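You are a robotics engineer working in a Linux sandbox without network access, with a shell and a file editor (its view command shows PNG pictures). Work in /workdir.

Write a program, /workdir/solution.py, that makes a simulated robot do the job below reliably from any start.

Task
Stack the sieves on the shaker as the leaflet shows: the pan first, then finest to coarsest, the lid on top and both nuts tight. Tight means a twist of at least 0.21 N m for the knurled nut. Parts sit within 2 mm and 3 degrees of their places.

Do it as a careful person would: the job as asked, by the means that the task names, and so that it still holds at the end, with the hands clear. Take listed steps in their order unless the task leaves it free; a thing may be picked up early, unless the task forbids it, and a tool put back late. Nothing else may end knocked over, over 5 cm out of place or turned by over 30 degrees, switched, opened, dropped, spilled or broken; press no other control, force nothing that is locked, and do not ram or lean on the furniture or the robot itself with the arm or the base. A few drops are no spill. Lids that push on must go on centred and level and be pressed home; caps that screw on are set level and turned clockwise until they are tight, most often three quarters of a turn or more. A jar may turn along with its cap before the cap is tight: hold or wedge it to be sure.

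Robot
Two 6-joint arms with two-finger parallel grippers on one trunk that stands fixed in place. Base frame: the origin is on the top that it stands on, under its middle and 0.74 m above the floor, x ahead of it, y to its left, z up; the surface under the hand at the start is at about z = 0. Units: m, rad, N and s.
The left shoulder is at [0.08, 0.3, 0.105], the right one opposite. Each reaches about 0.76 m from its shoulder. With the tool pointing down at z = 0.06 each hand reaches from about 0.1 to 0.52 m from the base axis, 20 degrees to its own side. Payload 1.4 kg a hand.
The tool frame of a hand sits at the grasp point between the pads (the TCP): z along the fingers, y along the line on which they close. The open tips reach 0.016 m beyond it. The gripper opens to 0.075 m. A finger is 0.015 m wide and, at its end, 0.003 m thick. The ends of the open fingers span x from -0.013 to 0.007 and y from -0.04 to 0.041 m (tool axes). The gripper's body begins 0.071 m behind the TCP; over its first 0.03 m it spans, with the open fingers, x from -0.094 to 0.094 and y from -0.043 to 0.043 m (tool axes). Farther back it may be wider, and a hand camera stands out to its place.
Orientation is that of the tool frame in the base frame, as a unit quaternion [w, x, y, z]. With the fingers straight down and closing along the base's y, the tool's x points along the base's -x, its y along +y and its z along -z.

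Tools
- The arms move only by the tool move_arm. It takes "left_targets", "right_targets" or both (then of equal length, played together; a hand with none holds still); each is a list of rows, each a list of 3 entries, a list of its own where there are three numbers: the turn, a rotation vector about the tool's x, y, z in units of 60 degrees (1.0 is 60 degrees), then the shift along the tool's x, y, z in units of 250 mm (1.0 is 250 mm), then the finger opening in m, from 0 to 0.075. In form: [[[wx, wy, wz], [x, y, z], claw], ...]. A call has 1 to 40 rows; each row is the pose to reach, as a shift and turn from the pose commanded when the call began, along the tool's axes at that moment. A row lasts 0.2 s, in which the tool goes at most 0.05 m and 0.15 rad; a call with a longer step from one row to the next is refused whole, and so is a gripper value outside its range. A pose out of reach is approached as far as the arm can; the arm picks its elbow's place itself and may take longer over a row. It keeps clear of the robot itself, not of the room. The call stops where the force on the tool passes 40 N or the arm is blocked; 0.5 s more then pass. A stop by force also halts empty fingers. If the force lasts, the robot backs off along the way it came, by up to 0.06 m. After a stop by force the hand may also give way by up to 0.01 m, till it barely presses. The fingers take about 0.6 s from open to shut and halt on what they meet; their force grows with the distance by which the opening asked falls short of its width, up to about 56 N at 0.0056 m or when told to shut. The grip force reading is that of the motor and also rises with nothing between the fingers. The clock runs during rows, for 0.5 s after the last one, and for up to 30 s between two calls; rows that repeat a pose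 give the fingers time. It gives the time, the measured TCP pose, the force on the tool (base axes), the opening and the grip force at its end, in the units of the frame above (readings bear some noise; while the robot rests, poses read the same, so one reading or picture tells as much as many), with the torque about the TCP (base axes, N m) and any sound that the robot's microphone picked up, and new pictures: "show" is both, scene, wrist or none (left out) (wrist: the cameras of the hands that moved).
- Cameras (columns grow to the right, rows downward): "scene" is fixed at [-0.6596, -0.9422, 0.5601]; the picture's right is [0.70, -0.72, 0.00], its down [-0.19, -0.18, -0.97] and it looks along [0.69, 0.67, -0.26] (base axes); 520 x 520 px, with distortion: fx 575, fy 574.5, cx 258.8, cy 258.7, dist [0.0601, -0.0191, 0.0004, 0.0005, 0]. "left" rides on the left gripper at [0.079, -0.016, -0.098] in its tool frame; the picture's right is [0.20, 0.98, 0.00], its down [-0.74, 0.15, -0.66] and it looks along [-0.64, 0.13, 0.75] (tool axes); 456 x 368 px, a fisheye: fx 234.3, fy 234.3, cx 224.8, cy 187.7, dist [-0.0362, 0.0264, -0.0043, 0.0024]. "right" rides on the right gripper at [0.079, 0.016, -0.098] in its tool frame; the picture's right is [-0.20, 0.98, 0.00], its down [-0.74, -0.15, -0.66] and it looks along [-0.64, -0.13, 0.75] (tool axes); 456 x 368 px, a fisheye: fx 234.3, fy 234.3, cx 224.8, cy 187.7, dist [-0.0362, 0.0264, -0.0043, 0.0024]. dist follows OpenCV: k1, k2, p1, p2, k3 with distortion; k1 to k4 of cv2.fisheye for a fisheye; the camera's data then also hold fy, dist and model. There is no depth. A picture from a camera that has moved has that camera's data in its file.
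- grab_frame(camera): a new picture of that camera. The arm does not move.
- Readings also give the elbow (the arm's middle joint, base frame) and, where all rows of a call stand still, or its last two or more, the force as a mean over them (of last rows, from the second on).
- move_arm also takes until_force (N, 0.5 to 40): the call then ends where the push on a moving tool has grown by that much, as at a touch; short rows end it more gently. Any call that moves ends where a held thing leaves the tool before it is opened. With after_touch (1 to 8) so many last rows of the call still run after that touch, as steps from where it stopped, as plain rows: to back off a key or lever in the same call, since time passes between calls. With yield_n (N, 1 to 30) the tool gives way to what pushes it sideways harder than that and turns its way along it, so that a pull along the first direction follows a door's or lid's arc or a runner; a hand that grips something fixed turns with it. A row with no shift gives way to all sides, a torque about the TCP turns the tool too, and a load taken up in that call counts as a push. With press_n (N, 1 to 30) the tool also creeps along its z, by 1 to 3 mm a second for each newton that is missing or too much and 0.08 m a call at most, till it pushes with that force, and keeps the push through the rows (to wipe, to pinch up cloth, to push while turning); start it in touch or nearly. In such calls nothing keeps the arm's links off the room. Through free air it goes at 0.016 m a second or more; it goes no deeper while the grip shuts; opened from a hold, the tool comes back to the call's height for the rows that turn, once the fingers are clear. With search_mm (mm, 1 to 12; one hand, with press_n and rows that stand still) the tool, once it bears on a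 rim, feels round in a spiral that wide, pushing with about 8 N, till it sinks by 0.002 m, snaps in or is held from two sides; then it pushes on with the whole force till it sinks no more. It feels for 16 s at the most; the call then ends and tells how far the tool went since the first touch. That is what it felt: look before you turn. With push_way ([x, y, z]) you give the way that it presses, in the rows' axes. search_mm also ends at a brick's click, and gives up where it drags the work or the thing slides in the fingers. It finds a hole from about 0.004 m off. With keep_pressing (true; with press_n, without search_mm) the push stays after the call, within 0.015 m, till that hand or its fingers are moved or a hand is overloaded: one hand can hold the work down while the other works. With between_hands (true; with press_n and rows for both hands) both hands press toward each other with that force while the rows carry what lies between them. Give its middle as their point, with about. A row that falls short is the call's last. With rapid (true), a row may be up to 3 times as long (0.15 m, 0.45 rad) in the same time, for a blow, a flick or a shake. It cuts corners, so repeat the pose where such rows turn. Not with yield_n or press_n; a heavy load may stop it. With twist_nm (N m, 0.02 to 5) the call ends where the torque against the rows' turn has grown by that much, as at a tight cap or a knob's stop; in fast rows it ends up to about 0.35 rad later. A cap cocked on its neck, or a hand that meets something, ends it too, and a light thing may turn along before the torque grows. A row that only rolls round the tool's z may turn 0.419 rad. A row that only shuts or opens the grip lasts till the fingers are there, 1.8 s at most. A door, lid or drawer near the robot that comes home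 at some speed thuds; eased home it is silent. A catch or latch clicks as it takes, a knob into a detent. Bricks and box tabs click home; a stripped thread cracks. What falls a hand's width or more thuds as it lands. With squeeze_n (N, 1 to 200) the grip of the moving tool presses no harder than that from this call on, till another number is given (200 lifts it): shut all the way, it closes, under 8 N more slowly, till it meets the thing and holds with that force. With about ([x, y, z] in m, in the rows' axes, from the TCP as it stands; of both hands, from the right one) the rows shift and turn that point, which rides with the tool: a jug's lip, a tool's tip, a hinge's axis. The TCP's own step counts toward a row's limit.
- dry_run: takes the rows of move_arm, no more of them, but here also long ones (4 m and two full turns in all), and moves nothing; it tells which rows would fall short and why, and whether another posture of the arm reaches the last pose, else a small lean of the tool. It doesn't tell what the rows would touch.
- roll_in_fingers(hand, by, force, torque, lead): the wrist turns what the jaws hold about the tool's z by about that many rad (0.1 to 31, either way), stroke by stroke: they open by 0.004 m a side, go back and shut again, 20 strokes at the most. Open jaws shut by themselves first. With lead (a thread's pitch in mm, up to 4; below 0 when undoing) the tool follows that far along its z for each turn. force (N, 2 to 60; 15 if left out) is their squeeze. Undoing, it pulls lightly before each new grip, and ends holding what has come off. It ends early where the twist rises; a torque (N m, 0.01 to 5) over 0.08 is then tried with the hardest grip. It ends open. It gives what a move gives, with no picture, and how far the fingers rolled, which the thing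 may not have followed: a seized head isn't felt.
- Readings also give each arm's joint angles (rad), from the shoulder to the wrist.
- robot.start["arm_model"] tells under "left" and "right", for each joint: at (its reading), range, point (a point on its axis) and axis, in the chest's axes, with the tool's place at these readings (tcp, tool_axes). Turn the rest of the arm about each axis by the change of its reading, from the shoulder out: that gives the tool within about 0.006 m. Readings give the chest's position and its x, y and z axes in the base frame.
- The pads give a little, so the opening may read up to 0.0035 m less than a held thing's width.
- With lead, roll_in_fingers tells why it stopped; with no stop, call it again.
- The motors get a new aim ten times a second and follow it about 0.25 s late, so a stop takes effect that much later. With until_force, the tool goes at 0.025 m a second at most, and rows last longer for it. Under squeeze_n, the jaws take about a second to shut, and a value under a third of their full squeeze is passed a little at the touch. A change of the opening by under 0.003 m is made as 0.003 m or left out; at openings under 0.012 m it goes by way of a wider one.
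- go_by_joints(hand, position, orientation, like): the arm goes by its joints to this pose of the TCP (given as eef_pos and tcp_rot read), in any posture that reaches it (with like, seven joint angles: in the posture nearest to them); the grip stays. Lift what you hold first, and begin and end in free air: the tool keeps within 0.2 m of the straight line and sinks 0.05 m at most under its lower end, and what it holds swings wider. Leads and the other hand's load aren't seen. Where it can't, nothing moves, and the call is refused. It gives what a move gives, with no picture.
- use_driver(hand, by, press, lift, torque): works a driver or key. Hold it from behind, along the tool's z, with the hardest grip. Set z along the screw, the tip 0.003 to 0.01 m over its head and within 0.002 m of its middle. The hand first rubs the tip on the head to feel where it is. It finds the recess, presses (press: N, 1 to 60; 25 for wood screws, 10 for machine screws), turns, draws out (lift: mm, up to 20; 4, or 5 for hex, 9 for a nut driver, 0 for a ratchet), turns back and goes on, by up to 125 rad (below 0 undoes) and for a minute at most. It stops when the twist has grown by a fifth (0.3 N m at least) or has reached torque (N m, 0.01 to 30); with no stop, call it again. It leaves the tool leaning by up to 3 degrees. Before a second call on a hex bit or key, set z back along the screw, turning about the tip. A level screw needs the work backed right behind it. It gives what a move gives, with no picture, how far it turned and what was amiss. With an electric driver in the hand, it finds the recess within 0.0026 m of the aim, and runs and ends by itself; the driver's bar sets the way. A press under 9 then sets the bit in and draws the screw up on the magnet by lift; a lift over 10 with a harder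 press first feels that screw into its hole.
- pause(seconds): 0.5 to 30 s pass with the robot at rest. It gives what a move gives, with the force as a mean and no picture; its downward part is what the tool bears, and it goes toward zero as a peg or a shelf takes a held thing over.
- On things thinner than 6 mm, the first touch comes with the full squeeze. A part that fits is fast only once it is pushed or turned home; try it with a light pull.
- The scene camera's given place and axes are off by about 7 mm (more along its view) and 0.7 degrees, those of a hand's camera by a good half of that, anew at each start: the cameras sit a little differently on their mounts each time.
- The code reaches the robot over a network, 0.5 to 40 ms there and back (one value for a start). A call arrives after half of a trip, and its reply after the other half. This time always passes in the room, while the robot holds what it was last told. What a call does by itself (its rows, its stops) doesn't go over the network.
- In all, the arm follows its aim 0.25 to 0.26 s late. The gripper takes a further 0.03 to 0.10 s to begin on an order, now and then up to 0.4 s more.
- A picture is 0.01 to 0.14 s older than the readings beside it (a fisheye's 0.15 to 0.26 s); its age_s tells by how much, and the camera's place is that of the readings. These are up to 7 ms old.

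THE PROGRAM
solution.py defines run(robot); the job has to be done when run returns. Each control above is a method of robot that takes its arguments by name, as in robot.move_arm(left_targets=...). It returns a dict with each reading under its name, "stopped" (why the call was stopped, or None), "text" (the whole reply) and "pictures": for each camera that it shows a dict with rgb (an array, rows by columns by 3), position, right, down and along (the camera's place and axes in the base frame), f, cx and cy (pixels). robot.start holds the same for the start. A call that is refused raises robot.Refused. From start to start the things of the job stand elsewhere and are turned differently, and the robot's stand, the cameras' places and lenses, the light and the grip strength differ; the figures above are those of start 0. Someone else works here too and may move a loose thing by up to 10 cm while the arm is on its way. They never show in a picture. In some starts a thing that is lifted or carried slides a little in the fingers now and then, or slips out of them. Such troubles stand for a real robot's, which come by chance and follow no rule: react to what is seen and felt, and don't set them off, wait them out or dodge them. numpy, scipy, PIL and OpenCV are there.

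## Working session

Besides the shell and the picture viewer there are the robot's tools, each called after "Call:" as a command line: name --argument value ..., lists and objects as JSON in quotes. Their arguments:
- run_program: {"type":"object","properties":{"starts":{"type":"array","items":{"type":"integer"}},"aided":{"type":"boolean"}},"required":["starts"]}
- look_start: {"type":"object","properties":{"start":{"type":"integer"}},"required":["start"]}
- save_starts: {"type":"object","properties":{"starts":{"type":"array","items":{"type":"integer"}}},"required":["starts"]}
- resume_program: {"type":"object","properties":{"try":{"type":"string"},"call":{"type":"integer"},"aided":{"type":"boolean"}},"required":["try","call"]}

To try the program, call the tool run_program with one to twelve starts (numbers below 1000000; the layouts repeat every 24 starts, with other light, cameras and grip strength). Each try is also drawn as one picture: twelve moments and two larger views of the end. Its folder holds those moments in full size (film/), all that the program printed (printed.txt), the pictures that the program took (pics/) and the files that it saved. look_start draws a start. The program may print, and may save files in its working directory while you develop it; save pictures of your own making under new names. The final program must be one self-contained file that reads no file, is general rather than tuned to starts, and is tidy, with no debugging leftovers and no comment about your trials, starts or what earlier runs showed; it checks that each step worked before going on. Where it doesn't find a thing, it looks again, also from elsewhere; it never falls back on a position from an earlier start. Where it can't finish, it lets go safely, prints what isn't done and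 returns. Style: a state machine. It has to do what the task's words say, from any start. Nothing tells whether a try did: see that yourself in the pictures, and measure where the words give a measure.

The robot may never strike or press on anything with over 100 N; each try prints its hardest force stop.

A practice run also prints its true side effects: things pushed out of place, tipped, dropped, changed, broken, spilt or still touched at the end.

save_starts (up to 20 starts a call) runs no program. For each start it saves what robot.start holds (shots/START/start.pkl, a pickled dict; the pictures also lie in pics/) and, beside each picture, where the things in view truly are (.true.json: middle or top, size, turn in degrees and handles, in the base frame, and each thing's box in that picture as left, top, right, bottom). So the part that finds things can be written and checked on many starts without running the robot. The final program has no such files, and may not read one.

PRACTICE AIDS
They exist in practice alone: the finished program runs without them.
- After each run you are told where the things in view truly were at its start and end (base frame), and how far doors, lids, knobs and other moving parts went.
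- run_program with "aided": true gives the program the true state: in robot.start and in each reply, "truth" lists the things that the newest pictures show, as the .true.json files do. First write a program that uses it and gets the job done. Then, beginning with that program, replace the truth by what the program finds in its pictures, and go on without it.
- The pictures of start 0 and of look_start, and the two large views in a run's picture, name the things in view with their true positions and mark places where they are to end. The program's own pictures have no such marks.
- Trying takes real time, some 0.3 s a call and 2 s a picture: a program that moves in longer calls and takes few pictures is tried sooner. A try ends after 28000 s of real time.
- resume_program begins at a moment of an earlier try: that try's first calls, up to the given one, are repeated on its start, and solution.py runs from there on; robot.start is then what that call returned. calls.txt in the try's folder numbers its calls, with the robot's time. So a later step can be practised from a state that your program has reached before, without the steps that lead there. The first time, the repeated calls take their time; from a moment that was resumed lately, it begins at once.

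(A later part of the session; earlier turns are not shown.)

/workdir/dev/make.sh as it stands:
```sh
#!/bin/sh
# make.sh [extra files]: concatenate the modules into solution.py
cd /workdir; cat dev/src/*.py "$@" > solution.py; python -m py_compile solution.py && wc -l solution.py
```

```bash
cd /workdir && cat dev/src/70_job.py | sed -n 1,330p
```

```text
# ------------------------------------------------------------------ the job

EVERYTHING = PARTS + ['shaker']
SIGHTS = [(0.3, -1.0), (0.36, -0.3), (0.34, 0.45), (0.2, 0.8)]  # distance from an arm's base, and bearing outward
MORE_SIGHTS = [(0.2, -1.2), (0.2, -0.5), (0.45, -0.8), (0.48, -0.3), (0.45, 0.2),
               (0.3, -1.45), (0.33, 0.95), (0.2, 0.2)]
AROUND = [((0, 0), 0), ((0, 0), 0.9), ((0, 0), -0.9), ((-0.08, 0.05), 0), ((0.08, -0.05), 0)]  # offset and swivel
SLID = np.array([0.003, 0.001, 0.003, 0.02, 0.08, 0.02])  # how a part may have shifted in the fingers
LET_GO = np.array([0.0015, 0.0015, 0.0015, 0.025, 0.025, 0.015])  # how it may have shifted as they opened
SEATED = np.array([0.001, 0.001, 0.0004, 0.003, 0.003, 1])  # how much play it has in its seat
PROBES = (0, -0.0025, 0.0025, -0.005, 0.005)  # how far ahead of its seat a part is aimed at each try
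ON_THREAD = np.array([0.0002, 0.0002, 0.0006, 0, 0, 0])  # how far a nut may be from where its turns should bring it
NEARLY_DOWN = 0.0012  # gap over the lid to which a nut is run down
LIGHT_GRIP = 0.0255  # an opening a little narrower than a nut
TIGHT_TWIST, MOST_TWIST = 0.34, 0.42  # N m; the first counts as tight, with a margin for the friction of the joints
MOST_SETBACKS, MOST_TRIES, MOST_STROKES = 20, 12, 120


def vantage(side, point, swivel=0):
    """The stance from which an arm has a good view of a point on the table, straight on or swivelled round it."""
    distance, heading = length(point - arm_base(side)[:2]), bearing(side, point) + swivel
    out = np.clip(distance - 0.08, 0.17, 0.42)
    height, tilt = (np.interp(out, (0.17, 0.22, 0.42), values) for values in ((0.15, 0.17, 0.19), (0.06, 0.35, 0.5)))
    return np.r_[point - (distance - out) * np.array([np.cos(heading), np.sin(heading)]), height, heading, tilt]


def sight(side, distance, outward):
    return vantage(side, arm_base(side)[:2] + distance * np.array([np.cos(outward), SIDES[side] * np.sin(outward)]))


def all_sights():
    """Views (side, stance) that cover the whole table."""
    return [(side, sight(side, *place)) for places in (SIGHTS, MORE_SIGHTS) for side in SIDES for place in places]


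def way_ahead(tool):
    """The level direction in which a hand points."""
    return turn(Z, stance_of(tool)[3])[:3, X]


class Job:
    """The state machine: each state does one step, checks it and returns the next state."""

    def __init__(self, robot):
        self.robot = robot
        self.world = World({side: read_joints(robot.start, side) for side in SIDES})
        self.eyes = Eyes(robot, self.world)
        self.arms = {side: Arm(robot, self.world, side) for side in SIDES}
        self.arm = self.arms['left']  # the one at work
        self.parked = set()
        self.plan = None
        self.seated = {}  # part: the rod that it is on, or 0
        self.down, self.tight = set(), set()  # the nuts that are run down to the lid, and those that are tight
        self.strokes = dict.fromkeys(NUTS, 0)
        self.tries = dict.fromkeys(PARTS, 0)  # how often a part was gone for
        self.failed = []  # the plans that came to grief before the part was in the fingers
        self.least_ease = CRAMPED  # what a plan must have
        self.unreached = set()  # the views that an arm did not get to
        self.misses = self.hitches = 0  # how often the held part did not get into its seat, and its other setbacks
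        self.setbacks = 0
        self.given_up = False

    def run(self):
        state = self.wake
        while state and self.setbacks < MOST_SETBACKS + 4:
            try:
                state = state()
            except (Setback, self.robot.Refused) as trouble:
                print(f'Setback in {state.__name__}: {trouble}.')
                if state in (self.approach, self.take):
                    self.failed.append(self.plan)
                self.setbacks += 1
                self.given_up |= self.setbacks >= MOST_SETBACKS
                state = self.recover
        if self.world.holder:
            with suppress(Setback, self.robot.Refused):
                self.let_down()
        self.report()

    def report(self):
        undone = [f'the {name} is not in its place' for name in PARTS if name not in self.seated]
        undone += [f'the {name} is not tight' for name in NUTS if name not in self.tight]
        print('Not done: ' + '; '.join(undone) + '.' if undone else 'The sieves are stacked, and the lid is clamped.')

    # -------------------------------------------------------------- looking and getting about

    def look(self, wanted=()):
        return self.eyes.look(self.arm.side, self.arm.gap, wanted)

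    def watch(self, name, spread):
        """Measure a part, allowing for more and more of a shift; returns whether it was seen."""
        for scale in (0, 1, 3) if name in self.world.holder else (1, 3):
            self.world.loosen(name, scale * spread)
            if name in self.look():
                return True
        return False

    def space(self, side):
        return Space(self.world, side, self.world.standing())

    def planner(self, name, ignore=()):
        idle = {side: self.world.joints[side] if side in self.parked else backward(side, stance_pose(self.berth(side)))
                for side in SIDES}
        return Planner(self.world, name, idle, ignore, self.failed, self.least_ease)

    def is_clear(self, side, tool, margin):
        return self.space(side).clearance(tool[None], self.arms[side].opening)[0] > margin

    def go(self, stance):
        arm = self.arm
        load = [(name, self.world.in_tool(name)) for name in self.world.holder]
        route = self.space(arm.side).route(stance_of(arm.tool), stance, max(arm.gap, arm.opening), *load)
        if route is None:
            raise Setback('there is no clear way')
        self.parked.discard(arm.side)
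        arm.travel(route)

    def berth(self, side):
        """Where an arm waits, out of the other one's way."""
        space = Space(self.world, side, self.world.standing())
        space.other = []
        stances = np.array([sight(side, 0.2, outward) for outward in (0.8, 0.6, 0.4, 0.2, 0)])
        return stances[space.clearance(stance_pose(stances), 0.075).clip(max=0.025).argmax()]

    def park(self, side):
        if side not in self.parked:
            self.arm = self.arms[side]
            self.go(self.berth(side))
            self.parked.add(side)
            self.look(EVERYTHING)

    def use(self, side):
        self.park(other(side))
        self.arm = self.arms[side]
        return self.arm

    def views_of(self, place):
        """Views (side, stance) of a place on the table; those that are near and have little in the way come first."""
        area, posts = np.r_[place, 0.02] + 0.06 * CIRCLE, self.space('left').posts

        def drawback(view):
            eye = (stance_pose(view[1]) @ camera_mount(view[0]))[:3, 3]
            return length(eye[:2] - place) - unhidden(area, eye, posts).mean()

        return sorted([(side, vantage(side, place + step, swivel)) for side in SIDES for step, swivel in AROUND
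                       if length(place - arm_base(side)[:2]) < 0.65], key=drawback)

    def views_of_stack(self, name):
        """Views (side, stance) from above of a part that lies on the stack; that of the nearer arm comes first."""
        top = np.r_[self.world.pose('shaker')[:2, 3], stack_top(name)]
        return [(side, np.r_[top + turn(Z, heading)[:3, :3] @ (-0.05, 0, height), heading, 0.7])
                for side in sorted(SIDES, key=lambda side: length(top - arm_base(side)))
                for heading, height in ((bearing(side, top) / 2, 0.1), (bearing(side, top), 0.13))]

    def look_round(self, views, wanted):
        """Take one view (side, stance) after the other until all wanted things are found."""
        for side, stance in views:
            if not self.eyes.lost & set(wanted):
                break
            view = (side, *stance.round(2))
            if view not in self.unreached and self.is_clear(side, stance_pose(stance), 0.02):
                self.use(side).opening = 0.075 if self.arms[side].opening > 0.07 else 0.02
                self.unreached.add(view)
                self.go(stance)
                self.unreached.remove(view)
                self.look(EVERYTHING)

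    # -------------------------------------------------------------- measuring a part against its place

    def taking(self):
        """The tool pose at which the plan takes its part, and the offsets through which it comes there."""
        frame = grip_frame(self.plan.name, self.world.pose(self.plan.name))
        return holding(frame, self.plan.heading, self.plan.grasp), way_up(frame)

    def is_as_planned(self):
        """Whether the part that is gone for is seen to lie as it did, with room for the hand."""
        plan = self.plan
        if plan.name not in self.look(EVERYTHING):
            self.eyes.lost.add(plan.name)
            return False
        pose, (tool, offsets) = self.world.pose(plan.name), self.taking()
        return (length(middle_of(pose) - middle_of(plan.pose)) < 0.02 and length(pose[:3, Z] - plan.pose[:3, Z]) < 0.15
                and (plan.name != 'lid' or abs(wrap(yaw_of(pose) - yaw_of(plan.pose), np.pi)) < 0.12)
                and self.planner(plan.name).ease(plan.side, (shift(offsets) @ tool)[None])[0] > self.least_ease / 2)

    def target(self):
        """The pose at which the plan is to leave its part."""
        plan = self.plan
        if plan.spot is not None:
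            return shift([*plan.spot, 0])
        return self.world.pose('shaker') @ seat_in_shaker(plan.name, plan.rod)

    def tool_at(self, offset):
        """The tool pose that brings the held part to an offset (in the shaker's axes) from its target."""
        plan = self.plan
        target = shift(self.world.pose('shaker')[:3, :3] @ offset) @ self.target()
        grasp = inverse(self.world.in_tool(plan.name))
        if plan.place_tilt is not None:
            tool = stance_pose([0, 0, 0, plan.place_heading, plan.place_tilt])
            nut = tool @ inverse(grasp)
            return target @ shift(-np.r_[middle_of(nut)[:2], lowest(plan.name, nut)]) @ tool
        spin = wrap(plan.place_heading - stance_of(target @ grasp)[3])
        if plan.name == 'lid' and plan.spot is None:
            spin = np.pi * round(spin / np.pi)
        return target @ turn(Z, spin) @ grasp

    def misfit(self, pose):
        """How far the part at this pose is beside its target and above it, and how much it leans."""
        off = inverse(self.target()) @ pose
        aside = length(off[:2, 3])
        if self.plan.name == 'lid':
            aside = length(np.abs(carry(off, [(ROD_Y, 0, 0), (-ROD_Y, 0, 0)])[:, :2]) - (ROD_Y, 0)).max()
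        return aside, off[2, 3], lean_of(off)

    def is_home(self, slack):
        """A part that has missed its seat stands high and aslant."""
        aside, above, lean = self.misfit(self.world.pose(self.plan.name))
        if self.plan.name in NUTS:
            return aside < 0.005 * slack and above < 0.005 * slack and lean < 0.25
        return aside < 0.004 * slack and abs(above) < 0.002 * slack and lean < 0.035 * slack

    def is_gripping(self):
        return self.arm.opening == 0 and abs(self.arm.gap - handling(self.plan.name).width) < 0.002 + 0.1 * self.arm.gap

    def check_load(self):
        """Measure how the part lies in the fingers; returns whether it was seen to lie as the plan has it."""
        name = self.plan.name
        if not self.is_gripping():
            raise Setback(f'the {name} is not in the fingers')
        self.world.allow_slide(name)
        if not self.watch(name, SLID):
            return False
        grasp = inverse(self.world.in_tool(name))
        slid = step_between(holding(np.eye(4), stance_of(grasp)[3], self.plan.grasp), grasp)
        return length(slid[3:]) < 0.25 and abs(slid[2]) < (0.007 if name in NUTS else 0.013)

    # -------------------------------------------------------------- states: finding the things

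    def wake(self):
        for side, arm in self.arms.items():
            self.eyes.look(side, arm.gap, EVERYTHING, self.robot.start['pictures'][side])
            arm.anchor()
        return self.draw_back

    def draw_back(self):
        """Bring both hands in towards the robot, with the fingers narrow where they start close to the rods."""
        for side, self.arm in self.arms.items():
            if not self.is_clear(side, self.arm.tool, 0.03):
                self.arm.grip(0.02)
            self.go(sight(side, 0.2, 0))
            self.arm.grip(0.075)
            self.look(EVERYTHING)
        return self.survey

    def survey(self):
        self.look_round(all_sights(), EVERYTHING)
        return self.choose

    def find(self):
        """Look for the missing things, first where they were last seen or fell, then all over the table."""
        wanted = ['shaker'] if 'shaker' in self.eyes.lost else self.next_parts()
        for name, pose in self.world.standing().items():
            if name in wanted and (pose[2, 3] > 0.02 or lean_of(pose) > 0.1):
                self.eyes.give_up_on(name)
        places = {**self.eyes.fallen, **{name: pose[:2, 3] for name, pose in self.world.standing().items()}}
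        views = [view for name in wanted + UNNAMED if name in places for view in self.views_of(places[name])]
        for name in set(wanted) & set(self.eyes.fallen):
            at_stack = length(places[name] - places['shaker']) < 0.05
            views = self.views_of_stack(name) + views if at_stack else views + self.views_of_stack(name)
        self.look_round(views + all_sights(), wanted)
        self.eyes.name_last_ring()
        if set(wanted) <= self.eyes.lost:
            print(f'The {wanted[0]} is nowhere to be seen.')
            return self.finish
        return self.choose

    def next_parts(self):
        waiting = [name for name in PARTS if name not in self.seated]
        return waiting if set(waiting) <= set(NUTS) else waiting[:1]

    def choose(self):
        """Decide on the next part and on how to take it; where there seems to be no way, look afresh."""
        if not self.next_parts() and not self.given_up:
            return self.next_nut
        if self.given_up or any(self.tries[name] >= MOST_TRIES for name in self.next_parts()):
            return self.finish
        seen = [name for name in self.next_parts() if name not in self.eyes.lost]
        if not seen or 'shaker' in self.eyes.lost:
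            return self.find
        rods = [rod for rod in (1, -1) if rod not in self.seated.values()] if seen[0] in NUTS else [0]
        plans = [self.planner(name).best(rods) for name in seen]
        self.plan = max(filter(None, plans), key=lambda plan: plan.ease - 0.3 * (plan.spot is not None), default=None)
        if self.plan is None:
            print(f'There is no way to bring the {seen[0]} to its place.')
            self.tries[seen[0]] += 3
            self.failed.clear()
            self.least_ease = SCANT
            self.eyes.lost.update(seen, UNNAMED)
            return self.find
        self.tries[self.plan.name] += 1
        return self.approach

    # -------------------------------------------------------------- states: moving one part

    def approach(self):
        """Go over the part and make sure that it is still there."""
        self.use(self.plan.side).opening = handling(self.plan.name).opening
        tool, offsets = self.taking()
        self.go(stance_of(shift(offsets[-1]) @ tool))
        return self.take if self.is_as_planned() else self.choose

    def take(self):
        plan, arm = self.plan, self.arm
        tool, offsets = self.taking()
        above = shift(0.025 * offsets[1] / length(offsets[1])) @ tool
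        arm.move(above)
        arm.settle(above)
        if not self.is_as_planned() or length(self.taking()[0][:3, 3] - tool[:3, 3]) > 0.008:
            return self.retreat
        arm.ease(blend(arm.tool, self.taking()[0], 5), 4)
        arm.grip(0)
        if not self.is_gripping():
            self.eyes.give_up_on(plan.name)
            raise Setback(f'the fingers missed the {plan.name}')
        shove, before = 0.0004 + 0.02 * footprint(plan.name), inverse(plan.grasp)[Y, 3]
        after = before if plan.name in RINGS else 0
        self.world.attach(plan.name, arm.side, [shove, 0.002 + abs(after - before), shove, 0.01, 0.01, 0.02], after)
        arm.weight_at = carry(self.world.in_tool(plan.name), [0.012 * UP])[0]
        self.eyes.fallen.pop(plan.name, None)
        self.misses, self.hitches, self.least_ease = 0, 0, CRAMPED
```

```bash
cd /workdir && cat dev/src/70_job.py | sed -n 330,610p
```

```text
        self.misses, self.hitches, self.least_ease = 0, 0, CRAMPED
        return self.lift

    def lift(self):
        """Raise the part straight up, clear of the table or of the seat that it missed."""
        name = self.plan.name
        pose, shaker = self.world.pose(name), self.world.pose('shaker')
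        self.arm.weight = handling(name).weight
        height = LIFT
        if length(pose[:2, 3] - shaker[:2, 3]) < 0.09:
            height = seat_in_shaker(name)[2, 3] + way_in(name)[1, 2]
        if height > pose[2, 3] + 0.004:
            self.arm.move(self.arm.raised(self.arm.tool, height - pose[2, 3]))
        return self.carry if self.is_fit_to_seat() else self.put_aside

    def is_fit_to_seat(self):
        """A part that lies badly in the fingers, or has missed its seat too often, is to be taken anew."""
        return self.check_load() and self.misses + 2 * self.hitches < len(PROBES) and not self.given_up

    def put_aside(self):
        """Choose a spot on the table for the held part."""
        if self.plan.spot is None:
            plan = self.planner(self.plan.name).aside(self.plan)
            if plan is None:
                self.misses, self.hitches, self.setbacks = 0, 0, self.setbacks + 1
                return self.bring_over
            self.plan = plan
        return self.carry

    def carry(self):
        if self.plan.spot is not None:
            self.go(stance_of(self.tool_at(LIFT * UP)))
            return self.set_down
        if self.misfit(self.world.pose(self.plan.name))[0] > 0.015:
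            front = way_in(self.plan.name)[0]
            self.go(stance_of(self.tool_at(front)))
            if not self.is_fit_to_seat():
                return self.put_aside
            self.arm.move(self.tool_at(front), 0.05)
            self.arm.settle(self.tool_at(front))
        return self.bring_over

    def bring_over(self):
        over = self.tool_at(way_in(self.plan.name)[1])
        if length(step_between(self.arm.tool, over)[3:]) > 0.2:
            self.go(stance_of(over))
        self.arm.move(over, 0.05)
        return self.line_up

    def set_down(self):
        self.check_load()
        self.arm.move(self.tool_at(0.015 * UP))
        self.check_load()
        self.arm.ease(blend(self.arm.tool, self.tool_at(0 * UP), 5), 2)
        self.arm.unload(self.tool_at(0 * UP))
        return self.let_go

    def line_up(self):
        """Hold the part just over its seat, and correct until the camera finds that it will dip in centred."""
        arm, name, entry = self.arm, self.plan.name, handling(self.plan.name).entry
        probe = PROBES[self.misses % len(PROBES)] * way_ahead(arm.tool)
        self.check_load()
        for round_ in range(6):
            hover = arm.dipped(shift(probe) @ self.tool_at(entry * UP), -HOVER)
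            if length(step_between(arm.tool, hover)[:3]) > 0.006:
                arm.move(hover)
            arm.settle(hover, tries=2)
            self.check_load()
            pose = shift(-probe) @ self.world.pose(name)
            aside, _, lean = self.misfit(arm.dipped(pose, self.misfit(pose)[1] - entry))
            if aside < 0.0009 + 0.0003 * round_ and lean < (0.1 if name in NUTS else 0.025 + 0.004 * round_):
                return self.lower
        raise Setback(f'the {name} could not be lined up')

    def lower(self):
        """Dip the part into the mouth of its seat and shake it down, in stages so that a catch is noticed early."""
        arm, name = self.arm, self.plan.name
        arm.dip(self.misfit(self.world.pose(name))[1] - handling(name).entry + 0.003)
        for height in (0.024, 0) if name == 'lid' else (0,):
            goal = self.tool_at(height * UP)
            arm.ease(blend(arm.tool, goal, int(length(goal[:3, 3] - arm.tool[:3, 3]) / 0.003) + 2), 2)
            if arm.tool[2, 3] - goal[2, 3] > 0.009:
                break
        arm.unload(goal)
        self.check_load()
        if self.is_home(slack=1.5):
            return self.centre if name in RINGS else self.let_go
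        self.misses += 1
        return self.lift

    def centre(self):
        """A ring has some play in its seat, so shift it until it is on the shaker's axis."""
        arm, name, aim = self.arm, self.plan.name, np.zeros(3)
        for _ in range(3):
            off = (self.world.pose(name) - self.target())[:2, 3]
            if length(off) < 0.0008:
                break
            aim[:2] -= off
            arm.weight = RING_HANDLING.weight
            arm.ease(shift(aim) @ self.tool_at(0.001 * UP), 4, 1.3)
            arm.unload(shift(aim) @ self.tool_at(0 * UP))
            self.check_load()
        return self.let_go

    def let_go(self):
        """Open the fingers and rise clear."""
        arm, plan = self.arm, self.plan
        self.world.detach(plan.name, [0] * 6)
        arm.grip(handling(plan.name).release)
        arm.weight = 0
        here = arm.tool
        arm.ease(blend(here, rise(0.012) @ here, 3), 2)
        arm.move(arm.raised(here, 0.04 if plan.spot is None else LIFT))
        return self.inspect

    def inspect(self):
        """Look whether the part has stayed where it was left, if need be also from farther back."""
        arm, name = self.arm, self.plan.name
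        self.eyes.fixed.add(name)
        seen = self.watch(name, LET_GO)
        back = shift(0.01 * UP - 0.03 * way_ahead(arm.tool)) @ arm.tool
        if not seen and self.is_clear(arm.side, back, 0.01):
            arm.move(back)
            seen = name in self.look()
        self.eyes.fixed.discard(name)
        if seen and self.plan.spot is None and self.is_home(slack=1):
            self.seat(name, self.plan.rod)
        elif not seen or self.plan.place_tilt is not None:
            self.eyes.give_up_on(name)
            self.look([name])
        return self.choose

    def seat(self, name, rod):
        print(f'The {name} is in its place.')
        self.seated[name] = rod
        self.eyes.fixed.add(name)
        self.eyes.fallen.pop(name, None)

        def in_seat(state):
            return inverse(self.world.pose('shaker', state) @ seat_in_shaker(name, rod)) @ self.world.pose(name, state)

        self.world.observe(in_seat, turn(Z, yaw_of(in_seat(None))), np.diag(SEATED ** -2))

    # -------------------------------------------------------------- states: the nuts

    def thread_left(self, name):
        """How far a nut is above the lid."""
        return (inverse(self.world.pose('shaker')) @ self.world.pose(name))[2, 3] - LID_SEAT - BUSH_TOP

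    def stroke(self, opening, **options):
        """Turn the nut clockwise, and swing the open fingers back; returns the angle and the twist that it met."""
        plan, arm = self.plan, self.arm
        axis = shift(self.world.pose(plan.name)[:3, 3])
        self.strokes[plan.name] += 1
        start = stance_of(arm.tool)[3]
        stop = arm.swing(holding(axis, np.linspace(start, plan.place_heading, 15), plan.grasp), opening, **options)
        if stop and 'torque' not in stop:
            raise Setback(stop)
        if abs(arm.gap - NUT_HANDLING.width) > 0.004:
            raise Setback(f'the fingers missed the {plan.name}')
        end, twist = stance_of(arm.tool)[3], MOST_TWIST if stop else arm.reply[arm.side + '_ft_torque'][Z]
        if arm.swing(holding(axis, np.linspace(end, plan.heading, 15), plan.grasp), NUT_HANDLING.release):
            raise Setback(arm.reply['stopped'])
        if not arm.anchored:
            arm.anchor()
        return start - end, twist

    def next_nut(self):
        """Both nuts are run down before either is tightened, since one alone would lever the lid up."""
        waiting = [name for name in NUTS if name not in self.down] or [name for name in NUTS if name not in self.tight]
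        if not waiting:
            return self.review
        self.plan = self.planner(waiting[0], RINGS + ['lid']).strokes()
        if self.plan is None or self.strokes[waiting[0]] > MOST_STROKES:
            print(f'The {waiting[0]} cannot be turned home.')
            return self.finish
        return self.reach_nut

    def reach_nut(self):
        plan, arm = self.plan, self.use(self.plan.side)
        arm.opening = NUT_HANDLING.release
        above = rise(0.025) @ self.taking()[0]
        self.go(stance_of(above))
        arm.settle(above, tries=2)
        self.watch(plan.name, ON_THREAD)
        arm.ease(blend(arm.tool, self.taking()[0], 5), 4)
        return self.tighten if plan.name in self.down else self.run_down

    def run_down(self):
        """Spin the nut with a light grip for up to a turn, and look how far it has come."""
        name, turned = self.plan.name, 0
        while turned < 2 * np.pi and self.thread_left(name) > NEARLY_DOWN:
            angle, _ = self.stroke(LIGHT_GRIP)
            self.world.part(name)[Z] -= THREAD_PITCH * angle / (2 * np.pi)
            turned += angle
        self.arm.ease(self.taking()[0], 4, 1.3)
        self.watch(name, ON_THREAD)
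        if self.thread_left(name) > NEARLY_DOWN + 0.0003:
            return self.run_down if self.strokes[name] <= MOST_STROKES else self.leave_nut
        self.down.add(name)
        return self.tighten if self.down == set(NUTS) else self.leave_nut

    def tighten(self):
        """Turn with the hardest grip until the nut withstands the twist twice; if it gave, the other is tried again."""
        name, withstood = self.plan.name, 0
        while withstood < 2 and self.strokes[name] <= MOST_STROKES:
            if self.stroke(0, twist_nm=MOST_TWIST)[1] > TIGHT_TWIST:
                withstood += 1
            else:
                withstood = 0
                self.tight.clear()
        if withstood == 2:
            self.tight.add(name)
        return self.leave_nut

    def leave_nut(self):
        self.arm.move(self.arm.raised(self.arm.tool, 0.04))
        self.watch(self.plan.name, ON_THREAD)
        return self.next_nut

    def review(self):
        """Look whether the lid is level and both nuts bear on it."""
        for name in NUTS:
            self.world.loosen(name, ON_THREAD)
        if self.watch('lid', LET_GO):
            off = inverse(self.world.pose('shaker')) @ self.world.pose('lid')
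            if abs(off[2, 3] - LID_SEAT) > 0.002 or lean_of(off) > np.radians(3):
                del self.seated['lid']
            self.tight = {name for name in self.tight if self.thread_left(name) < 0.002}
        return self.finish

    # -------------------------------------------------------------- states: setbacks and the end

    def recover(self):
        """Find out what the hand holds after a setback."""
        arm = self.arm
        if not arm.anchored:
            arm.anchor()
        for name in list(self.world.holder):
            if self.is_gripping():
                self.hitches += 1
                return self.lift
            self.eyes.give_up_on(name)
            arm.weight = 0
        if self.plan and arm.opening < handling(self.plan.name).width:
            arm.grip(handling(self.plan.name).opening)
        return self.retreat

    def retreat(self):
        """Get the empty hand clear of what it is close to; a part that it has left at its seat is inspected."""
        arm, plan = self.arm, self.plan
        higher = arm.raised(arm.tool, 0.04)
        here, there = self.space(arm.side).clearance(np.array([arm.tool, higher]), arm.opening)
        if here < 0.025 and there > here:
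            arm.move(higher)
        if plan and plan.spot is None and plan.name in self.world.known - self.eyes.lost - set(self.seated):
            if self.is_home(slack=2):
                return self.inspect
        self.look(EVERYTHING)
        return self.choose

    def let_down(self):
        """The last resort for a part that is still held: lower it until it rests on something, and let go."""
        arm, name = self.arm, self.plan.name
        on_table = rise(-lowest(name, self.world.pose(name))) @ arm.tool
        arm.play(arm.lead(blend(arm.tool, on_table, 12), 0.03), until_force=20)
        arm.grip(handling(name).release)
        arm.move(arm.raised(arm.tool, 0.04))

    def finish(self):
        self.given_up = True
        for side in SIDES:
            self.park(side)
        return None


def run(robot):
    Job(robot).run()
```

```bash
cd /workdir && cat dev/src/60_plans.py; cat dev/mkresume.py dev/stop.py; tail -30 runs/040_start117/printed.txt
```

```text
# ------------------------------------------------------------------ how to hold a part

HEADINGS = np.arange(72) * np.pi / 36 - np.pi
TURNED = (np.arange(72)[:, None] + np.arange(72)) % 72  # the index of each heading after each turn
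LIFT = 0.07  # height over its grasp from which a part on the table is approached, and to which it is raised
HOVER = 0.006  # height over the mouth of its seat at which a part is lined up
ROOMY, CRAMPED, SCANT = 0.55, 0.25, 0.02  # ease of a plan that is taken at once, if need be, and as the last resort
# The tilts of the fingers as they take an overturned nut and as they put it down; the best pair comes first.
TIPS = ((0.8, -0.6), (-0.6, 0.8), (0.8, -0.3), (-0.3, 0.8), *[(tilt, tilt) for tilt in (0.5, 0.25, 0, 0.8, -0.3, -0.6)])


@dataclass
class Handling:
    tilts: tuple  # of the fingers; the best comes first
    walls: tuple  # on which side of the part's middle the fingers may close
    opening: float  # of the fingers as they come down
    release: float  # of the fingers as they leave
    width: float  # what the fingers read with the part between them
    weight: float
    entry: float  # height over its seat at which the part begins to be guided
    front: float  # how far in front of its seat the straight way in begins


RING_HANDLING = Handling((0.62, 0.78, 0.47, 0.3, 0.1, -0.2), (1, -1), 0.028, 0.018, 0.0026, 1.6, 0.007, 0.07)
LID_HANDLING = Handling((0.72, 0.84, 0.6, 0.45, 0.2, -0.1), (0,), 0.045, 0.045, 0.0251, 3.1, 0.038, 0.05)
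NUT_HANDLING = Handling((0.6, 0.7, 0.82, 0.47, 0.3, 0.1, -0.2), (0,), 0.048, 0.045, 0.027, 0.5, 0.0145, 0.03)


def handling(name):
    return NUT_HANDLING if name in NUTS else LID_HANDLING if name == 'lid' else RING_HANDLING


def grasp_pose(name, tilt, wall):
    """The tool in the frame of a part, at heading 0: rings are held by the wall, the lid by its knob."""
    if name in RINGS:
        return stance_pose([-0.002 - 0.003 * tilt, wall * 0.050, 0.0305, 0, tilt])
    height, pad = (0.028, (0, 0, 0.008)) if name == 'lid' else (0.0115, (0.001, 0, 0.010))
    return stance_pose([0, wall * 0.007, height, 0, tilt]) @ shift(-np.array(pad))


def grip_frame(name, pose):
    """The pose for which a part is grasped: an overturned nut is taken as if an upright one stood there."""
    if not is_overturned(name, pose):
        return pose
    x, y, z = middle_of(pose)
    return shift([x, y, max(z, lowest(name, pose) + 0.0095) - 0.0115])


def holding(pose, heading, grasp):
    """The tool pose(s) for a grasp of a part at this pose."""
    return pose @ turn(Z, heading - yaw_of(pose)) @ grasp


def seat_in_shaker(name, rod=0):
    if name in RINGS:
        return rise(PAN_SEAT + RING_PITCH * RINGS.index(name))
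    return rise(LID_SEAT) @ turn(Z, np.pi / 2) if name == 'lid' else shift([0, rod * ROD_Y, THREAD_START])


def way_in(name):
    """Offsets from its seat, in the shaker's axes, through which a part comes in."""
    how = handling(name)
    return np.array([(-how.front, 0, how.entry + 0.021), (0, 0, how.entry + 0.021), (0, 0, how.entry + HOVER)])


def way_up(pose):
    """Offsets through which a part is approached and raised, on the table or on top of something."""
    return np.outer((0, 0.03, LIFT) if pose[2, 3] < 0.02 else (0.012, 0.025, 0.04), pose[:3, Z])


@dataclass
class Plan:
    name: str
    pose: np.ndarray  # of the part when the plan was made
    side: str
    grasp: np.ndarray
    heading: float  # of the hand as it takes the part
    place_heading: float
    ease: float  # 1 with ample clearance and room in the joints, 0 with none
    rod: int = 0  # the rod that a nut goes on
    spot: np.ndarray = None  # where on the table the part is put down on the way, to be taken anew
    place_tilt: float = None  # of the fingers as they put down a nut that they tip over


class Planner:
    """Weighs all grasps of one part; idle holds the joints of each arm while the other one works."""

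    def __init__(self, world, name, idle, ignore=(), failed=(), least_ease=CRAMPED):
        self.world, self.name, self.pose, self.how = world, name, world.pose(name), handling(name)
        self.least_ease = least_ease
        self.things = world.standing([name, *ignore])
        walls = (0, 1, -1) if name in NUTS and least_ease < CRAMPED else self.how.walls  # off centre if need be
        self.grasps = [(side, tilt, wall) for side in SIDES for tilt in self.how.tilts for wall in walls]
        self.spaces = {side: Space(world, side, self.things, idle[other(side)], floor=-1) for side in SIDES}
        self.trust = {side: np.ones(len(HEADINGS)) for side in SIDES}  # less where the part could not be taken
        for plan in failed:
            if plan.name == name and length(plan.pose[:3, 3] - self.pose[:3, 3]) < 0.02:
                self.trust[plan.side][np.abs(wrap(HEADINGS - plan.heading)) < 0.5] *= 0.6

    def ease(self, side, tools):
        """The least ease along ways of tool poses (way, step, 4, 4); a nearly straight elbow leaves little."""
        q = self.world.joints_for(side, tools)
        ease = np.fmin((joint_room(q) - 0.05) / 0.25, (q[..., 2] - 0.6) / 0.6).min(1).clip(-1, 1)
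        able = ease > 0
        if able.any():
            clear = self.spaces[side].clearance(tools[able].reshape(-1, 4, 4), self.how.opening)
            ease[able] = np.minimum(ease[able], clear.reshape(able.sum(), -1).min(1) / 0.025)
        return ease

    def ease_round(self, side, grasp, pose, offsets):
        """The ease of a grasp at each heading, for a part at this pose."""
        return self.ease(side, shift(offsets) @ holding(pose, HEADINGS, grasp)[:, None])

    def rate(self, pose, offsets):
        return np.array([self.ease_round(side, grasp_pose(self.name, tilt, wall), pose, offsets)
                         for side, tilt, wall in self.grasps])

    def rate_seat(self, rod):
        shaker = self.things['shaker']
        offsets = np.vstack([way_in(self.name), (0, 0, 0.014), (0, 0, 0.04)]) @ shaker[:3, :3].T
        return self.rate(shaker @ seat_in_shaker(self.name, rod), offsets)

    def pair(self, take, put):
        """For each turn of the part on the way: the best merit, its ease, and its grasp and heading."""
        count = len(HEADINGS)
        smooth_take, smooth_put = (sum(np.roll(ease.clip(0), k, 1) for k in range(-4, 5)) / 9 for ease in (take, put))
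        ease = np.minimum(take[:, :, None], put[:, TURNED])
        odd_tilt = np.array([abs(tilt - self.how.tilts[0]) for _, tilt, _ in self.grasps])
        merit = ease + 0.15 * (smooth_take[:, :, None] + smooth_put[:, TURNED]) - 0.4 * odd_tilt[:, None, None]
        merit = np.where(ease > self.least_ease, merit, ease - 1).reshape(-1, count)
        best = merit.argmax(0)
        return merit[best, np.arange(count)], ease.reshape(-1, count)[best, np.arange(count)], *np.divmod(best, count)

    def plan(self, pairing, turn_by, **where):
        _, ease, grasp, heading = (column[turn_by] for column in pairing)
        side, tilt, wall = self.grasps[grasp]
        return Plan(self.name, self.pose, side, grasp_pose(self.name, tilt, wall), HEADINGS[heading],
                    HEADINGS[(heading + turn_by) % len(HEADINGS)], ease, **where)

    def free_spots(self, near):
        """Bare places in the middle of the table, nearest first."""
        spots = grid(np.arange(0.14, 0.43, 0.04), np.arange(-0.48, 0.49, 0.04))
        spots = spots[np.abs(spots[:, 1] - self.things['shaker'][1, 3]) < 0.45]
        radius = ROD_Y + BUSH_R if self.name == 'lid' else footprint(self.name)
        space = Space(self.world, 'left', self.things, floor=-1)
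        space.other = []
        spots = spots[space.gap(np.c_[spots, np.full(len(spots), 0.02)][:, None], radius) > 0.03]
        return spots[np.argsort(length(spots - near))]

    def best(self, rods=(0,)):
        """The best way to get the part to its seat, or else to a spot from where it can get there; or None."""
        if is_overturned(self.name, self.pose):
            return self.tipping()
        pose, shaker, count = self.pose, self.things['shaker'], len(HEADINGS)
        left_to_turn = wrap(yaw_of(shaker @ seat_in_shaker('lid')) - yaw_of(pose) - (HEADINGS + np.pi), np.pi)
        wrong_turn = 9 * (np.abs(left_to_turn) > np.pi / count) * (self.name == 'lid')
        take = self.rate(pose, way_up(pose)) * [self.trust[side] for side, _, _ in self.grasps]
        seats, plans = {rod: self.rate_seat(rod) for rod in rods}, []
        for rod, seat in seats.items():
            pairing = self.pair(take, seat)
            turn_by = (pairing[0] - wrong_turn).argmax()
            plans.append((pairing[0][turn_by] + 0.25, self.plan(pairing, turn_by, rod=rod)))
        middle = (pose[:2, 3] + shaker[:2, 3]) / 2
        for spot in self.free_spots(middle)[:40] if max(plan.ease for _, plan in plans) < ROOMY else ():
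            there = shift([*spot, 0])
            rating = self.rate(there, way_up(there))
            first, second = self.pair(take, rating), self.pair(rating, np.max(list(seats.values()), 0))
            merit = np.minimum(first[0][:, None], second[0]) - wrong_turn[TURNED]
            turn_by, then_by = np.unravel_index((merit + 0.01 * (first[0][:, None] + second[0])).argmax(), merit.shape)
            plan = self.plan(first, turn_by, spot=spot)
            plan.ease = min(plan.ease, second[1][then_by])
            plans.append((merit[turn_by, then_by], plan))
            if plan.ease > 0.8:
                break
        plan = max(plans, key=lambda entry: entry[0])[1]
        return plan if plan.ease > self.least_ease else None

    def roomy_place(self, side, grasps, enough):
        """The nearest bare spot, with a heading, that has enough ease for all these grasps, else the best; or None."""
        most, place = self.least_ease, None
        for spot in self.free_spots(self.pose[:2, 3]):
            there = shift([*spot, 0])
            ease = np.min([self.ease_round(side, grasp, there, way_up(there)) for grasp in grasps], 0)
            best = (ease.clip(0) * (1 - 0.15 * np.abs(HEADINGS - bearing(side, spot)))).argmax()
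            if ease[best] > most:
                most, place = ease[best], (spot, HEADINGS[best])
            if most > enough:
                break
        return place

    def aside(self, held):
        """A plan to put down the part that is held by another plan; None if there is no room."""
        place = self.roomy_place(held.side, [held.grasp], ROOMY)
        return place and replace(held, spot=place[0], place_heading=place[1])

    def tipping(self):
        """A plan that tips an overturned nut from its head onto its rim, or from there onto its foot; or None.

        Where the hand has no room for that, the nut is only brought to a place where it has.
        """
        frame, axis = grip_frame(self.name, self.pose), self.pose[:3, Z]
        both_tilts = [grasp_pose(self.name, tilt, 0) for tilt in TIPS[0]]
        places = {side: self.roomy_place(side, both_tilts, 0.35) for side in SIDES}
        for take_tilt, place_tilt in TIPS:
            grasp, plans = grasp_pose(self.name, take_tilt, 0), []
            tools = holding(frame, HEADINGS, grasp)
            lean = np.arccos(np.clip((grasp_pose(self.name, place_tilt, 0) @ inverse(tools))[:, Z, :3] @ axis, -1, 1))
            helps = (lean < 0.55) | (np.abs(lean - 1.6) < 0.2) | (take_tilt == place_tilt)
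            askew = np.abs(tools[:, :3, Y] @ axis)
            helps &= askew < (0.3 if self.least_ease < CRAMPED else 0.1)
            for side in filter(places.get, SIDES):
                ease = self.ease_round(side, grasp, frame, way_up(frame)) * self.trust[side] * helps
                merit = ease - 2 * askew - 0.1 * np.abs(HEADINGS - bearing(side, frame[:2, 3]))
                best = np.where(ease > self.least_ease, merit, -9).argmax()
                spot, place_heading = places[side]
                plans.append(Plan(self.name, self.pose, side, grasp, HEADINGS[best], place_heading, ease[best],
                                  spot=spot, place_tilt=place_tilt))
            if any(plan.ease > self.least_ease for plan in plans):
                return max(plans, key=lambda plan: plan.ease)
        return None

    def strokes(self):
        """The longest clockwise stroke with which a hand can turn a nut on its rod; None if there is none."""
        rating = self.rate(self.pose, np.outer((-0.006, 0.03), UP))
        odd_tilt = np.array([abs(tilt - self.how.tilts[0]) for _, tilt, _ in self.grasps])
        for steps in range(18, 5, -2):
            ease = np.min([np.roll(rating, k, 1) for k in range(steps + 1)], 0)
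            smooth = np.mean([np.roll(ease.clip(0), k, 1) for k in range(-3, 4)], 0)
            merit = np.where(ease > 0.5, ease + smooth - 0.4 * odd_tilt[:, None], -1)
            grasp, first = np.unravel_index(merit.argmax(), merit.shape)
            if merit[grasp, first] > 0:
                side, tilt, _ = self.grasps[grasp]
                return Plan(self.name, self.pose, side, stance_pose([0, 0, 0.011, 0, tilt]) @ shift([0.001, 0, -0.008]),
                            HEADINGS[first], HEADINGS[first] - steps * np.pi / 36, ease[grasp, first])
        return None


# mkresume.py run call [state [state to go on with]] -> dev/resume.py
import pickle,sys,base64,zlib
S=[]
with open(f'/workdir/runs/{sys.argv[1]}/snaps.pkl','rb') as f:
    while True:
        try: S.append(pickle.load(f))
        except EOFError: break
c=[s for s in S if s['call']==int(sys.argv[2]) and (len(sys.argv)<4 or s['state']==sys.argv[3])][0]
print(c['call'],c['t'],c['state'])
if len(sys.argv)>4: c['state']=sys.argv[4]
open('/workdir/dev/resume.py','w').write('RESUME[0]=%r\n'%base64.b64encode(zlib.compress(pickle.dumps(c))))
_choose=Job.choose
def choose(self):
    if all(n in self.seated for n in STOP_AFTER): note('stop');return None
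    return _choose(self)
Job.choose=choose
The pan is in its place.
The blue sieve is in its place.
The green sieve is in its place.
The yellow sieve is in its place.
The red sieve is in its place.
The black sieve is in its place.
The lid is in its place.
The first nut is in its place.
Setback in lift: stopped in row 9 (right hand): the held thing left the tool; the commanded pose is now the measured one.
There is no way to bring the second nut to its place.
There is no way to bring the second nut to its place.
There is no way to bring the second nut to its place.
There is no way to bring the second nut to its place.
Not done: the second nut is not in its place; the first nut is not tight; the second nut is not tight.
```

```bash
cd /workdir && export OMP_NUM_THREADS=1 OPENBLAS_NUM_THREADS=1 && python dev/mkresume.py 040_start117 357 choose; echo "STOP_AFTER=NUTS" >> dev/resume.py; ./dev/make.sh dev/logger.py dev/resume.py dev/stop.py; sed -n 350,362p runs/040_start117/calls.txt | cut -c1-200
```

```text
357 778.8 choose
2368 solution.py
350 768.7 s move_arm
351 768.8 s grab_frame
352 773.6 s move_arm
353 774.5 s move_arm
354 776.9 s move_arm
355 777.7 s go_by_joints
356 778.8 s move_arm
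357 778.9 s grab_frame
358 787.7 s move_arm
359 787.8 s grab_frame
360 794.5 s move_arm
361 794.5 s grab_frame
362 802.0 s move_arm
```

Call:
resume_program --try "040_start117" --call 357 --aided true

```text
start 117: the program ran to its end; ended at 1039 s after 123 calls; force stops 0; side effects: none; picture: runs/041_start117/film.png
truly, at the start (base frame, m): sieve pan middle [0.165, -0.464, 0.017], turned 70.0 degrees; blue sieve middle [0.157, -0.065, 0.017], turned -162.0 degrees; green sieve middle [0.298, -0.297, 0.017], turned 167.0 degrees; yellow sieve middle [0.39, 0.352, 0.017], turned -54.0 degrees; red sieve middle [0.295, 0.146, 0.017], turned 176.0 degrees; black sieve middle [0.451, 0.074, 0.017], turned 81.0 degrees; clamp lid middle [0.529, -0.267, 0.019], turned -157.0 degrees; knurled nut middle [0.512, -0.03, 0.008], turned -45.0 degrees; knurled nut middle [0.227, -0.2, 0.008], turned -108.0 degrees; leaflet middle [0.631, 0.255, 0.133], turned -88.0 degrees
truly, at the end (base frame, m): sieve pan middle [0.368, -0.09, 0.064], turned -141.0 degrees; blue sieve middle [0.368, -0.09, 0.09], turned -89.0 degrees; green sieve middle [0.368, -0.09, 0.116], turned -125.0 degrees; yellow sieve middle [0.368, -0.09, 0.142], turned 172.0 degrees; red sieve middle [0.368, -0.09, 0.168], turned 149.0 degrees; black sieve middle [0.368, -0.09, 0.194], turned 98.0 degrees; clamp lid middle [0.368, -0.09, 0.224], turned -90.0 degrees; knurled nut middle [0.368, -0.02, 0.242], turned -26.0 degrees; knurled nut middle [0.368, -0.16, 0.242], turned 169.0 degrees
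Setback in carry: stopped in row 6 (right hand): the held thing left the tool; the commanded pose is now the measured one.
The second nut is in its place.
Not done: the first nut is not tight; the second nut is not tight.
```

```bash
cd /workdir && ./dev/make.sh && cp solution.py dev/final_b.py && rm -rf dev/src_b && cp -r dev/src dev/src_b && awk 'length>120' solution.py | wc -l; python -m pyflakes solution.py; grep -n -i -E "open\(|pickle|truth|start [0-9]|run 0|debug|trial|TODO" solution.py; sed -n 1,200p solution.py
```

```text
2276 solution.py
0
"""Stack the test sieves on their shaker, put the lid on and tighten both nuts.

The hand cameras fit edge models of the things; one Kalman filter keeps their
poses together with the errors of both arms. A state machine (class Job) finds,
takes, carries and seats one part after the other and checks every step.
"""
from contextlib import suppress
from dataclasses import dataclass, replace
from functools import cached_property

import cv2
import numpy as np
from scipy.spatial.transform import Rotation

# ------------------------------------------------------------------ the things (m)

RINGS = ['pan', 'blue sieve', 'green sieve', 'yellow sieve', 'red sieve', 'black sieve']
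NUTS = ['first nut', 'second nut']
PARTS = RINGS + ['lid'] + NUTS
UNNAMED = [f'ring {k + 1}' for k in range(len(RINGS))]  # rings whose colour has not been seen yet

RING_R, RING_H, RING_SKIRT = 0.0519, 0.034, 0.008
LID_R, LID_SKIRT, LID_TOP, KNOB_R, KNOB_TOP = 0.054, 0.006, 0.014, 0.0127, 0.038
BUSH_R, BUSH_TOP = 0.0118, 0.022
NUT_R, NUT_H, COLLAR_R, COLLAR_H = 0.0135, 0.015, 0.008, 0.005
PLATE_X, PLATE_Y, PLATE_FOOT, PLATE_TOP = 0.0608, 0.084, 0.0344, 0.045
SHAKER_BOXES = np.array([(PLATE_X, PLATE_Y, PLATE_TOP), (0.073, 0.095, 0.03)])  # a top corner of its plate and its foot
PAN_SEAT, RING_PITCH, LID_SEAT = 0.047, 0.026, 0.205
ROD_Y, ROD_R, ROD_TOP = 0.070, 0.0037, 0.2496
THREAD_START, THREAD_PITCH = 0.2345, 0.00125  # the first is the height of a nut's underside where the thread takes it

# ------------------------------------------------------------------ poses

X, Y, Z = 0, 1, 2
UP = np.array([0.0, 0.0, 1.0])


def turn(axis, angle):
    """Rotation(s) about a coordinate axis as 4x4 matrices."""
    angle = np.asarray(angle, float)
    i, j = (axis + 1) % 3, (axis + 2) % 3
    pose = np.tile(np.eye(4), angle.shape + (1, 1))
    pose[..., i, i] = pose[..., j, j] = np.cos(angle)
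    pose[..., j, i] = np.sin(angle)
    pose[..., i, j] = -np.sin(angle)
    return pose


def shift(offset):
    offset = np.asarray(offset, float)
    pose = np.tile(np.eye(4), offset.shape[:-1] + (1, 1))
    pose[..., :3, 3] = offset
    return pose


def rise(height):
    return shift(UP * height)


def inverse(pose):
    return np.linalg.inv(pose)


def carry(pose, points):
    """Points (n, 3) as seen from the parent frame of the pose(s)."""
    return np.asarray(points, float) @ pose[..., :3, :3].swapaxes(-1, -2) + pose[..., None, :3, 3]


def upright(six):
    """Pose(s) from x, y, z, the lean about x and y, and the yaw."""
    six = np.asarray(six, float)
    return shift(six[..., :3]) @ turn(X, six[..., 3]) @ turn(Y, six[..., 4]) @ turn(Z, six[..., 5])


def nudge(pose, step):
    """The pose shifted by step[:3] and turned about its own origin by step[3:], in parent axes."""
    moved = shift(pose[:3, 3] + step[:3])
    moved[:3, :3] = Rotation.from_rotvec(step[3:]).as_matrix() @ pose[:3, :3]
    return moved


def step_between(start, end):
    """The step(s) for which nudge(start, step) is end."""
    spin = Rotation.from_matrix(end[..., :3, :3] @ start[..., :3, :3].swapaxes(-1, -2))
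    return np.concatenate([end[..., :3, 3] - start[..., :3, 3], spin.as_rotvec()], -1)


def blend(start, end, count):
    step = step_between(start, end)
    return np.array([nudge(start, step * k / count) for k in range(count + 1)])


def lean_of(pose):
    return np.arccos(np.clip(pose[2, 2], -1, 1))


def yaw_of(pose):
    return np.arctan2(pose[1, 0], pose[0, 0])


def wrap(angle, period=2 * np.pi):
    return (angle + period / 2) % period - period / 2


def grid(*axes):
    return np.stack(np.meshgrid(*axes, indexing='ij'), -1).reshape(-1, len(axes))


def length(vectors):
    return np.linalg.norm(vectors, axis=-1)


# ------------------------------------------------------------------ the arms

SIDES = {'left': 1, 'right': -1}
DOWN = np.diag([-1.0, 1.0, -1.0, 1.0])
UPPER_ARM, FOREARM, WRIST_DROP, SHOULDER_OUT = 0.264, (0.245, 0.060), 0.074, 0.02
WRIST_IN_TOOL = np.array([-0.044, 0.0, -0.1663])
PAD = np.array([0.0, 0.0, 0.008])  # where the fingers bear, in the tool frame
JOINT_LOW = np.array([-2.58, -1.535, 0.035, -1.535, -1.535, -2.059])
JOINT_HIGH = np.array([2.58, 2.059, 3.054, 1.535, 1.535, 2.059])


def other(side):
    return 'left' if side == 'right' else 'right'


def arm_base(side):
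    return np.array([0.06, 0.3 * SIDES[side], 0.105])


def bearing(side, point):
    """Direction of a point from the arm's base."""
    base = arm_base(side)
    return np.arctan2(point[..., 1] - base[1], point[..., 0] - base[0])


def camera_mount(side):
    sign = SIDES[side]
    return shift([0.0785, -0.016 * sign, -0.0984]) @ turn(Z, 2.9383 * sign) @ turn(Y, 0.7163) @ turn(Z, -np.pi / 2)


def link_frames(side, q):
    """Frames of the upper arm, forearm, wrist link and tool at joint angles q."""
    upper = shift(arm_base(side)) @ turn(Z, q[..., 0]) @ shift([SHOULDER_OUT, 0, 0]) @ turn(Y, q[..., 1])
    fore = upper @ rise(UPPER_ARM) @ turn(Y, q[..., 2] - np.pi / 2)
    wrist = fore @ shift([FOREARM[0], 0, FOREARM[1]]) @ turn(Y, q[..., 3] - np.pi / 2)
    tool = wrist @ rise(-WRIST_DROP) @ turn(X, q[..., 4]) @ turn(Z, q[..., 5]) @ DOWN @ shift(-WRIST_IN_TOOL)
    return upper, fore, wrist, tool


def forward(side, q):
    return link_frames(side, q)[-1]


def backward(side, tool):
    """Joint angles for tool pose(s); NaN where the arm is too short."""
    centre = carry(tool, [WRIST_IN_TOOL])[..., 0, :] - arm_base(side)
    swing = np.arctan2(centre[..., 1], centre[..., 0])
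    hand = turn(Z, -swing) @ tool @ DOWN
    pitch = np.arctan2(hand[..., 0, 2], hand[..., 2, 2])
    out = length(centre[..., :2]) - SHOULDER_OUT + WRIST_DROP * np.sin(pitch)
    high = centre[..., 2] + WRIST_DROP * np.cos(pitch)
    fore = np.hypot(*FOREARM)
    cosine = (out ** 2 + high ** 2 - UPPER_ARM ** 2 - fore ** 2) / (2 * UPPER_ARM * fore)
    bend = np.arccos(np.where(np.abs(cosine) <= 1, cosine, np.nan))
    shoulder = np.arctan2(out, high) - np.arctan2(fore * np.sin(bend), UPPER_ARM + fore * cosine)
    elbow = bend + np.arctan2(FOREARM[1], FOREARM[0])
    return np.stack([swing, shoulder, elbow, pitch + np.pi - shoulder - elbow,
                     np.arcsin(np.clip(-hand[..., 1, 2], -1, 1)),
                     np.arctan2(hand[..., 1, 0], hand[..., 1, 1])], -1)


def joint_room(q):
    """How far the joints are from their limits; a stretched elbow counts as a limit."""
    room = np.minimum(q - JOINT_LOW, JOINT_HIGH - q).min(-1)
    return np.nan_to_num(np.minimum(room, (q[..., 2] - 0.45) / 2), nan=-1.0)


def stance_pose(stance):
    """Tool pose(s) from x, y, z, the heading and the tilt of the fingers out of the vertical."""
    stance = np.asarray(stance, float)
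    return shift(stance[..., :3]) @ turn(Z, stance[..., 3]) @ turn(Y, -stance[..., 4]) @ DOWN


def stance_of(tool):
    heading = np.arctan2(-tool[0, 1], tool[1, 1])
    ahead = tool[0, 2] * np.cos(heading) + tool[1, 2] * np.sin(heading)
    return np.r_[tool[:3, 3], heading, np.arctan2(ahead, -tool[2, 2])]


# ------------------------------------------------------------------ what is known

WANDER = np.radians([0.2, 0.2, 0.25, 0.3, 0.3, 0.3])  # the share of the joint errors that changes with posture


class World:
    """Kalman filter over the errors of the arms and cameras and the poses of the things."""

    def __init__(self, joints):
python3.13: No module named pyflakes
```

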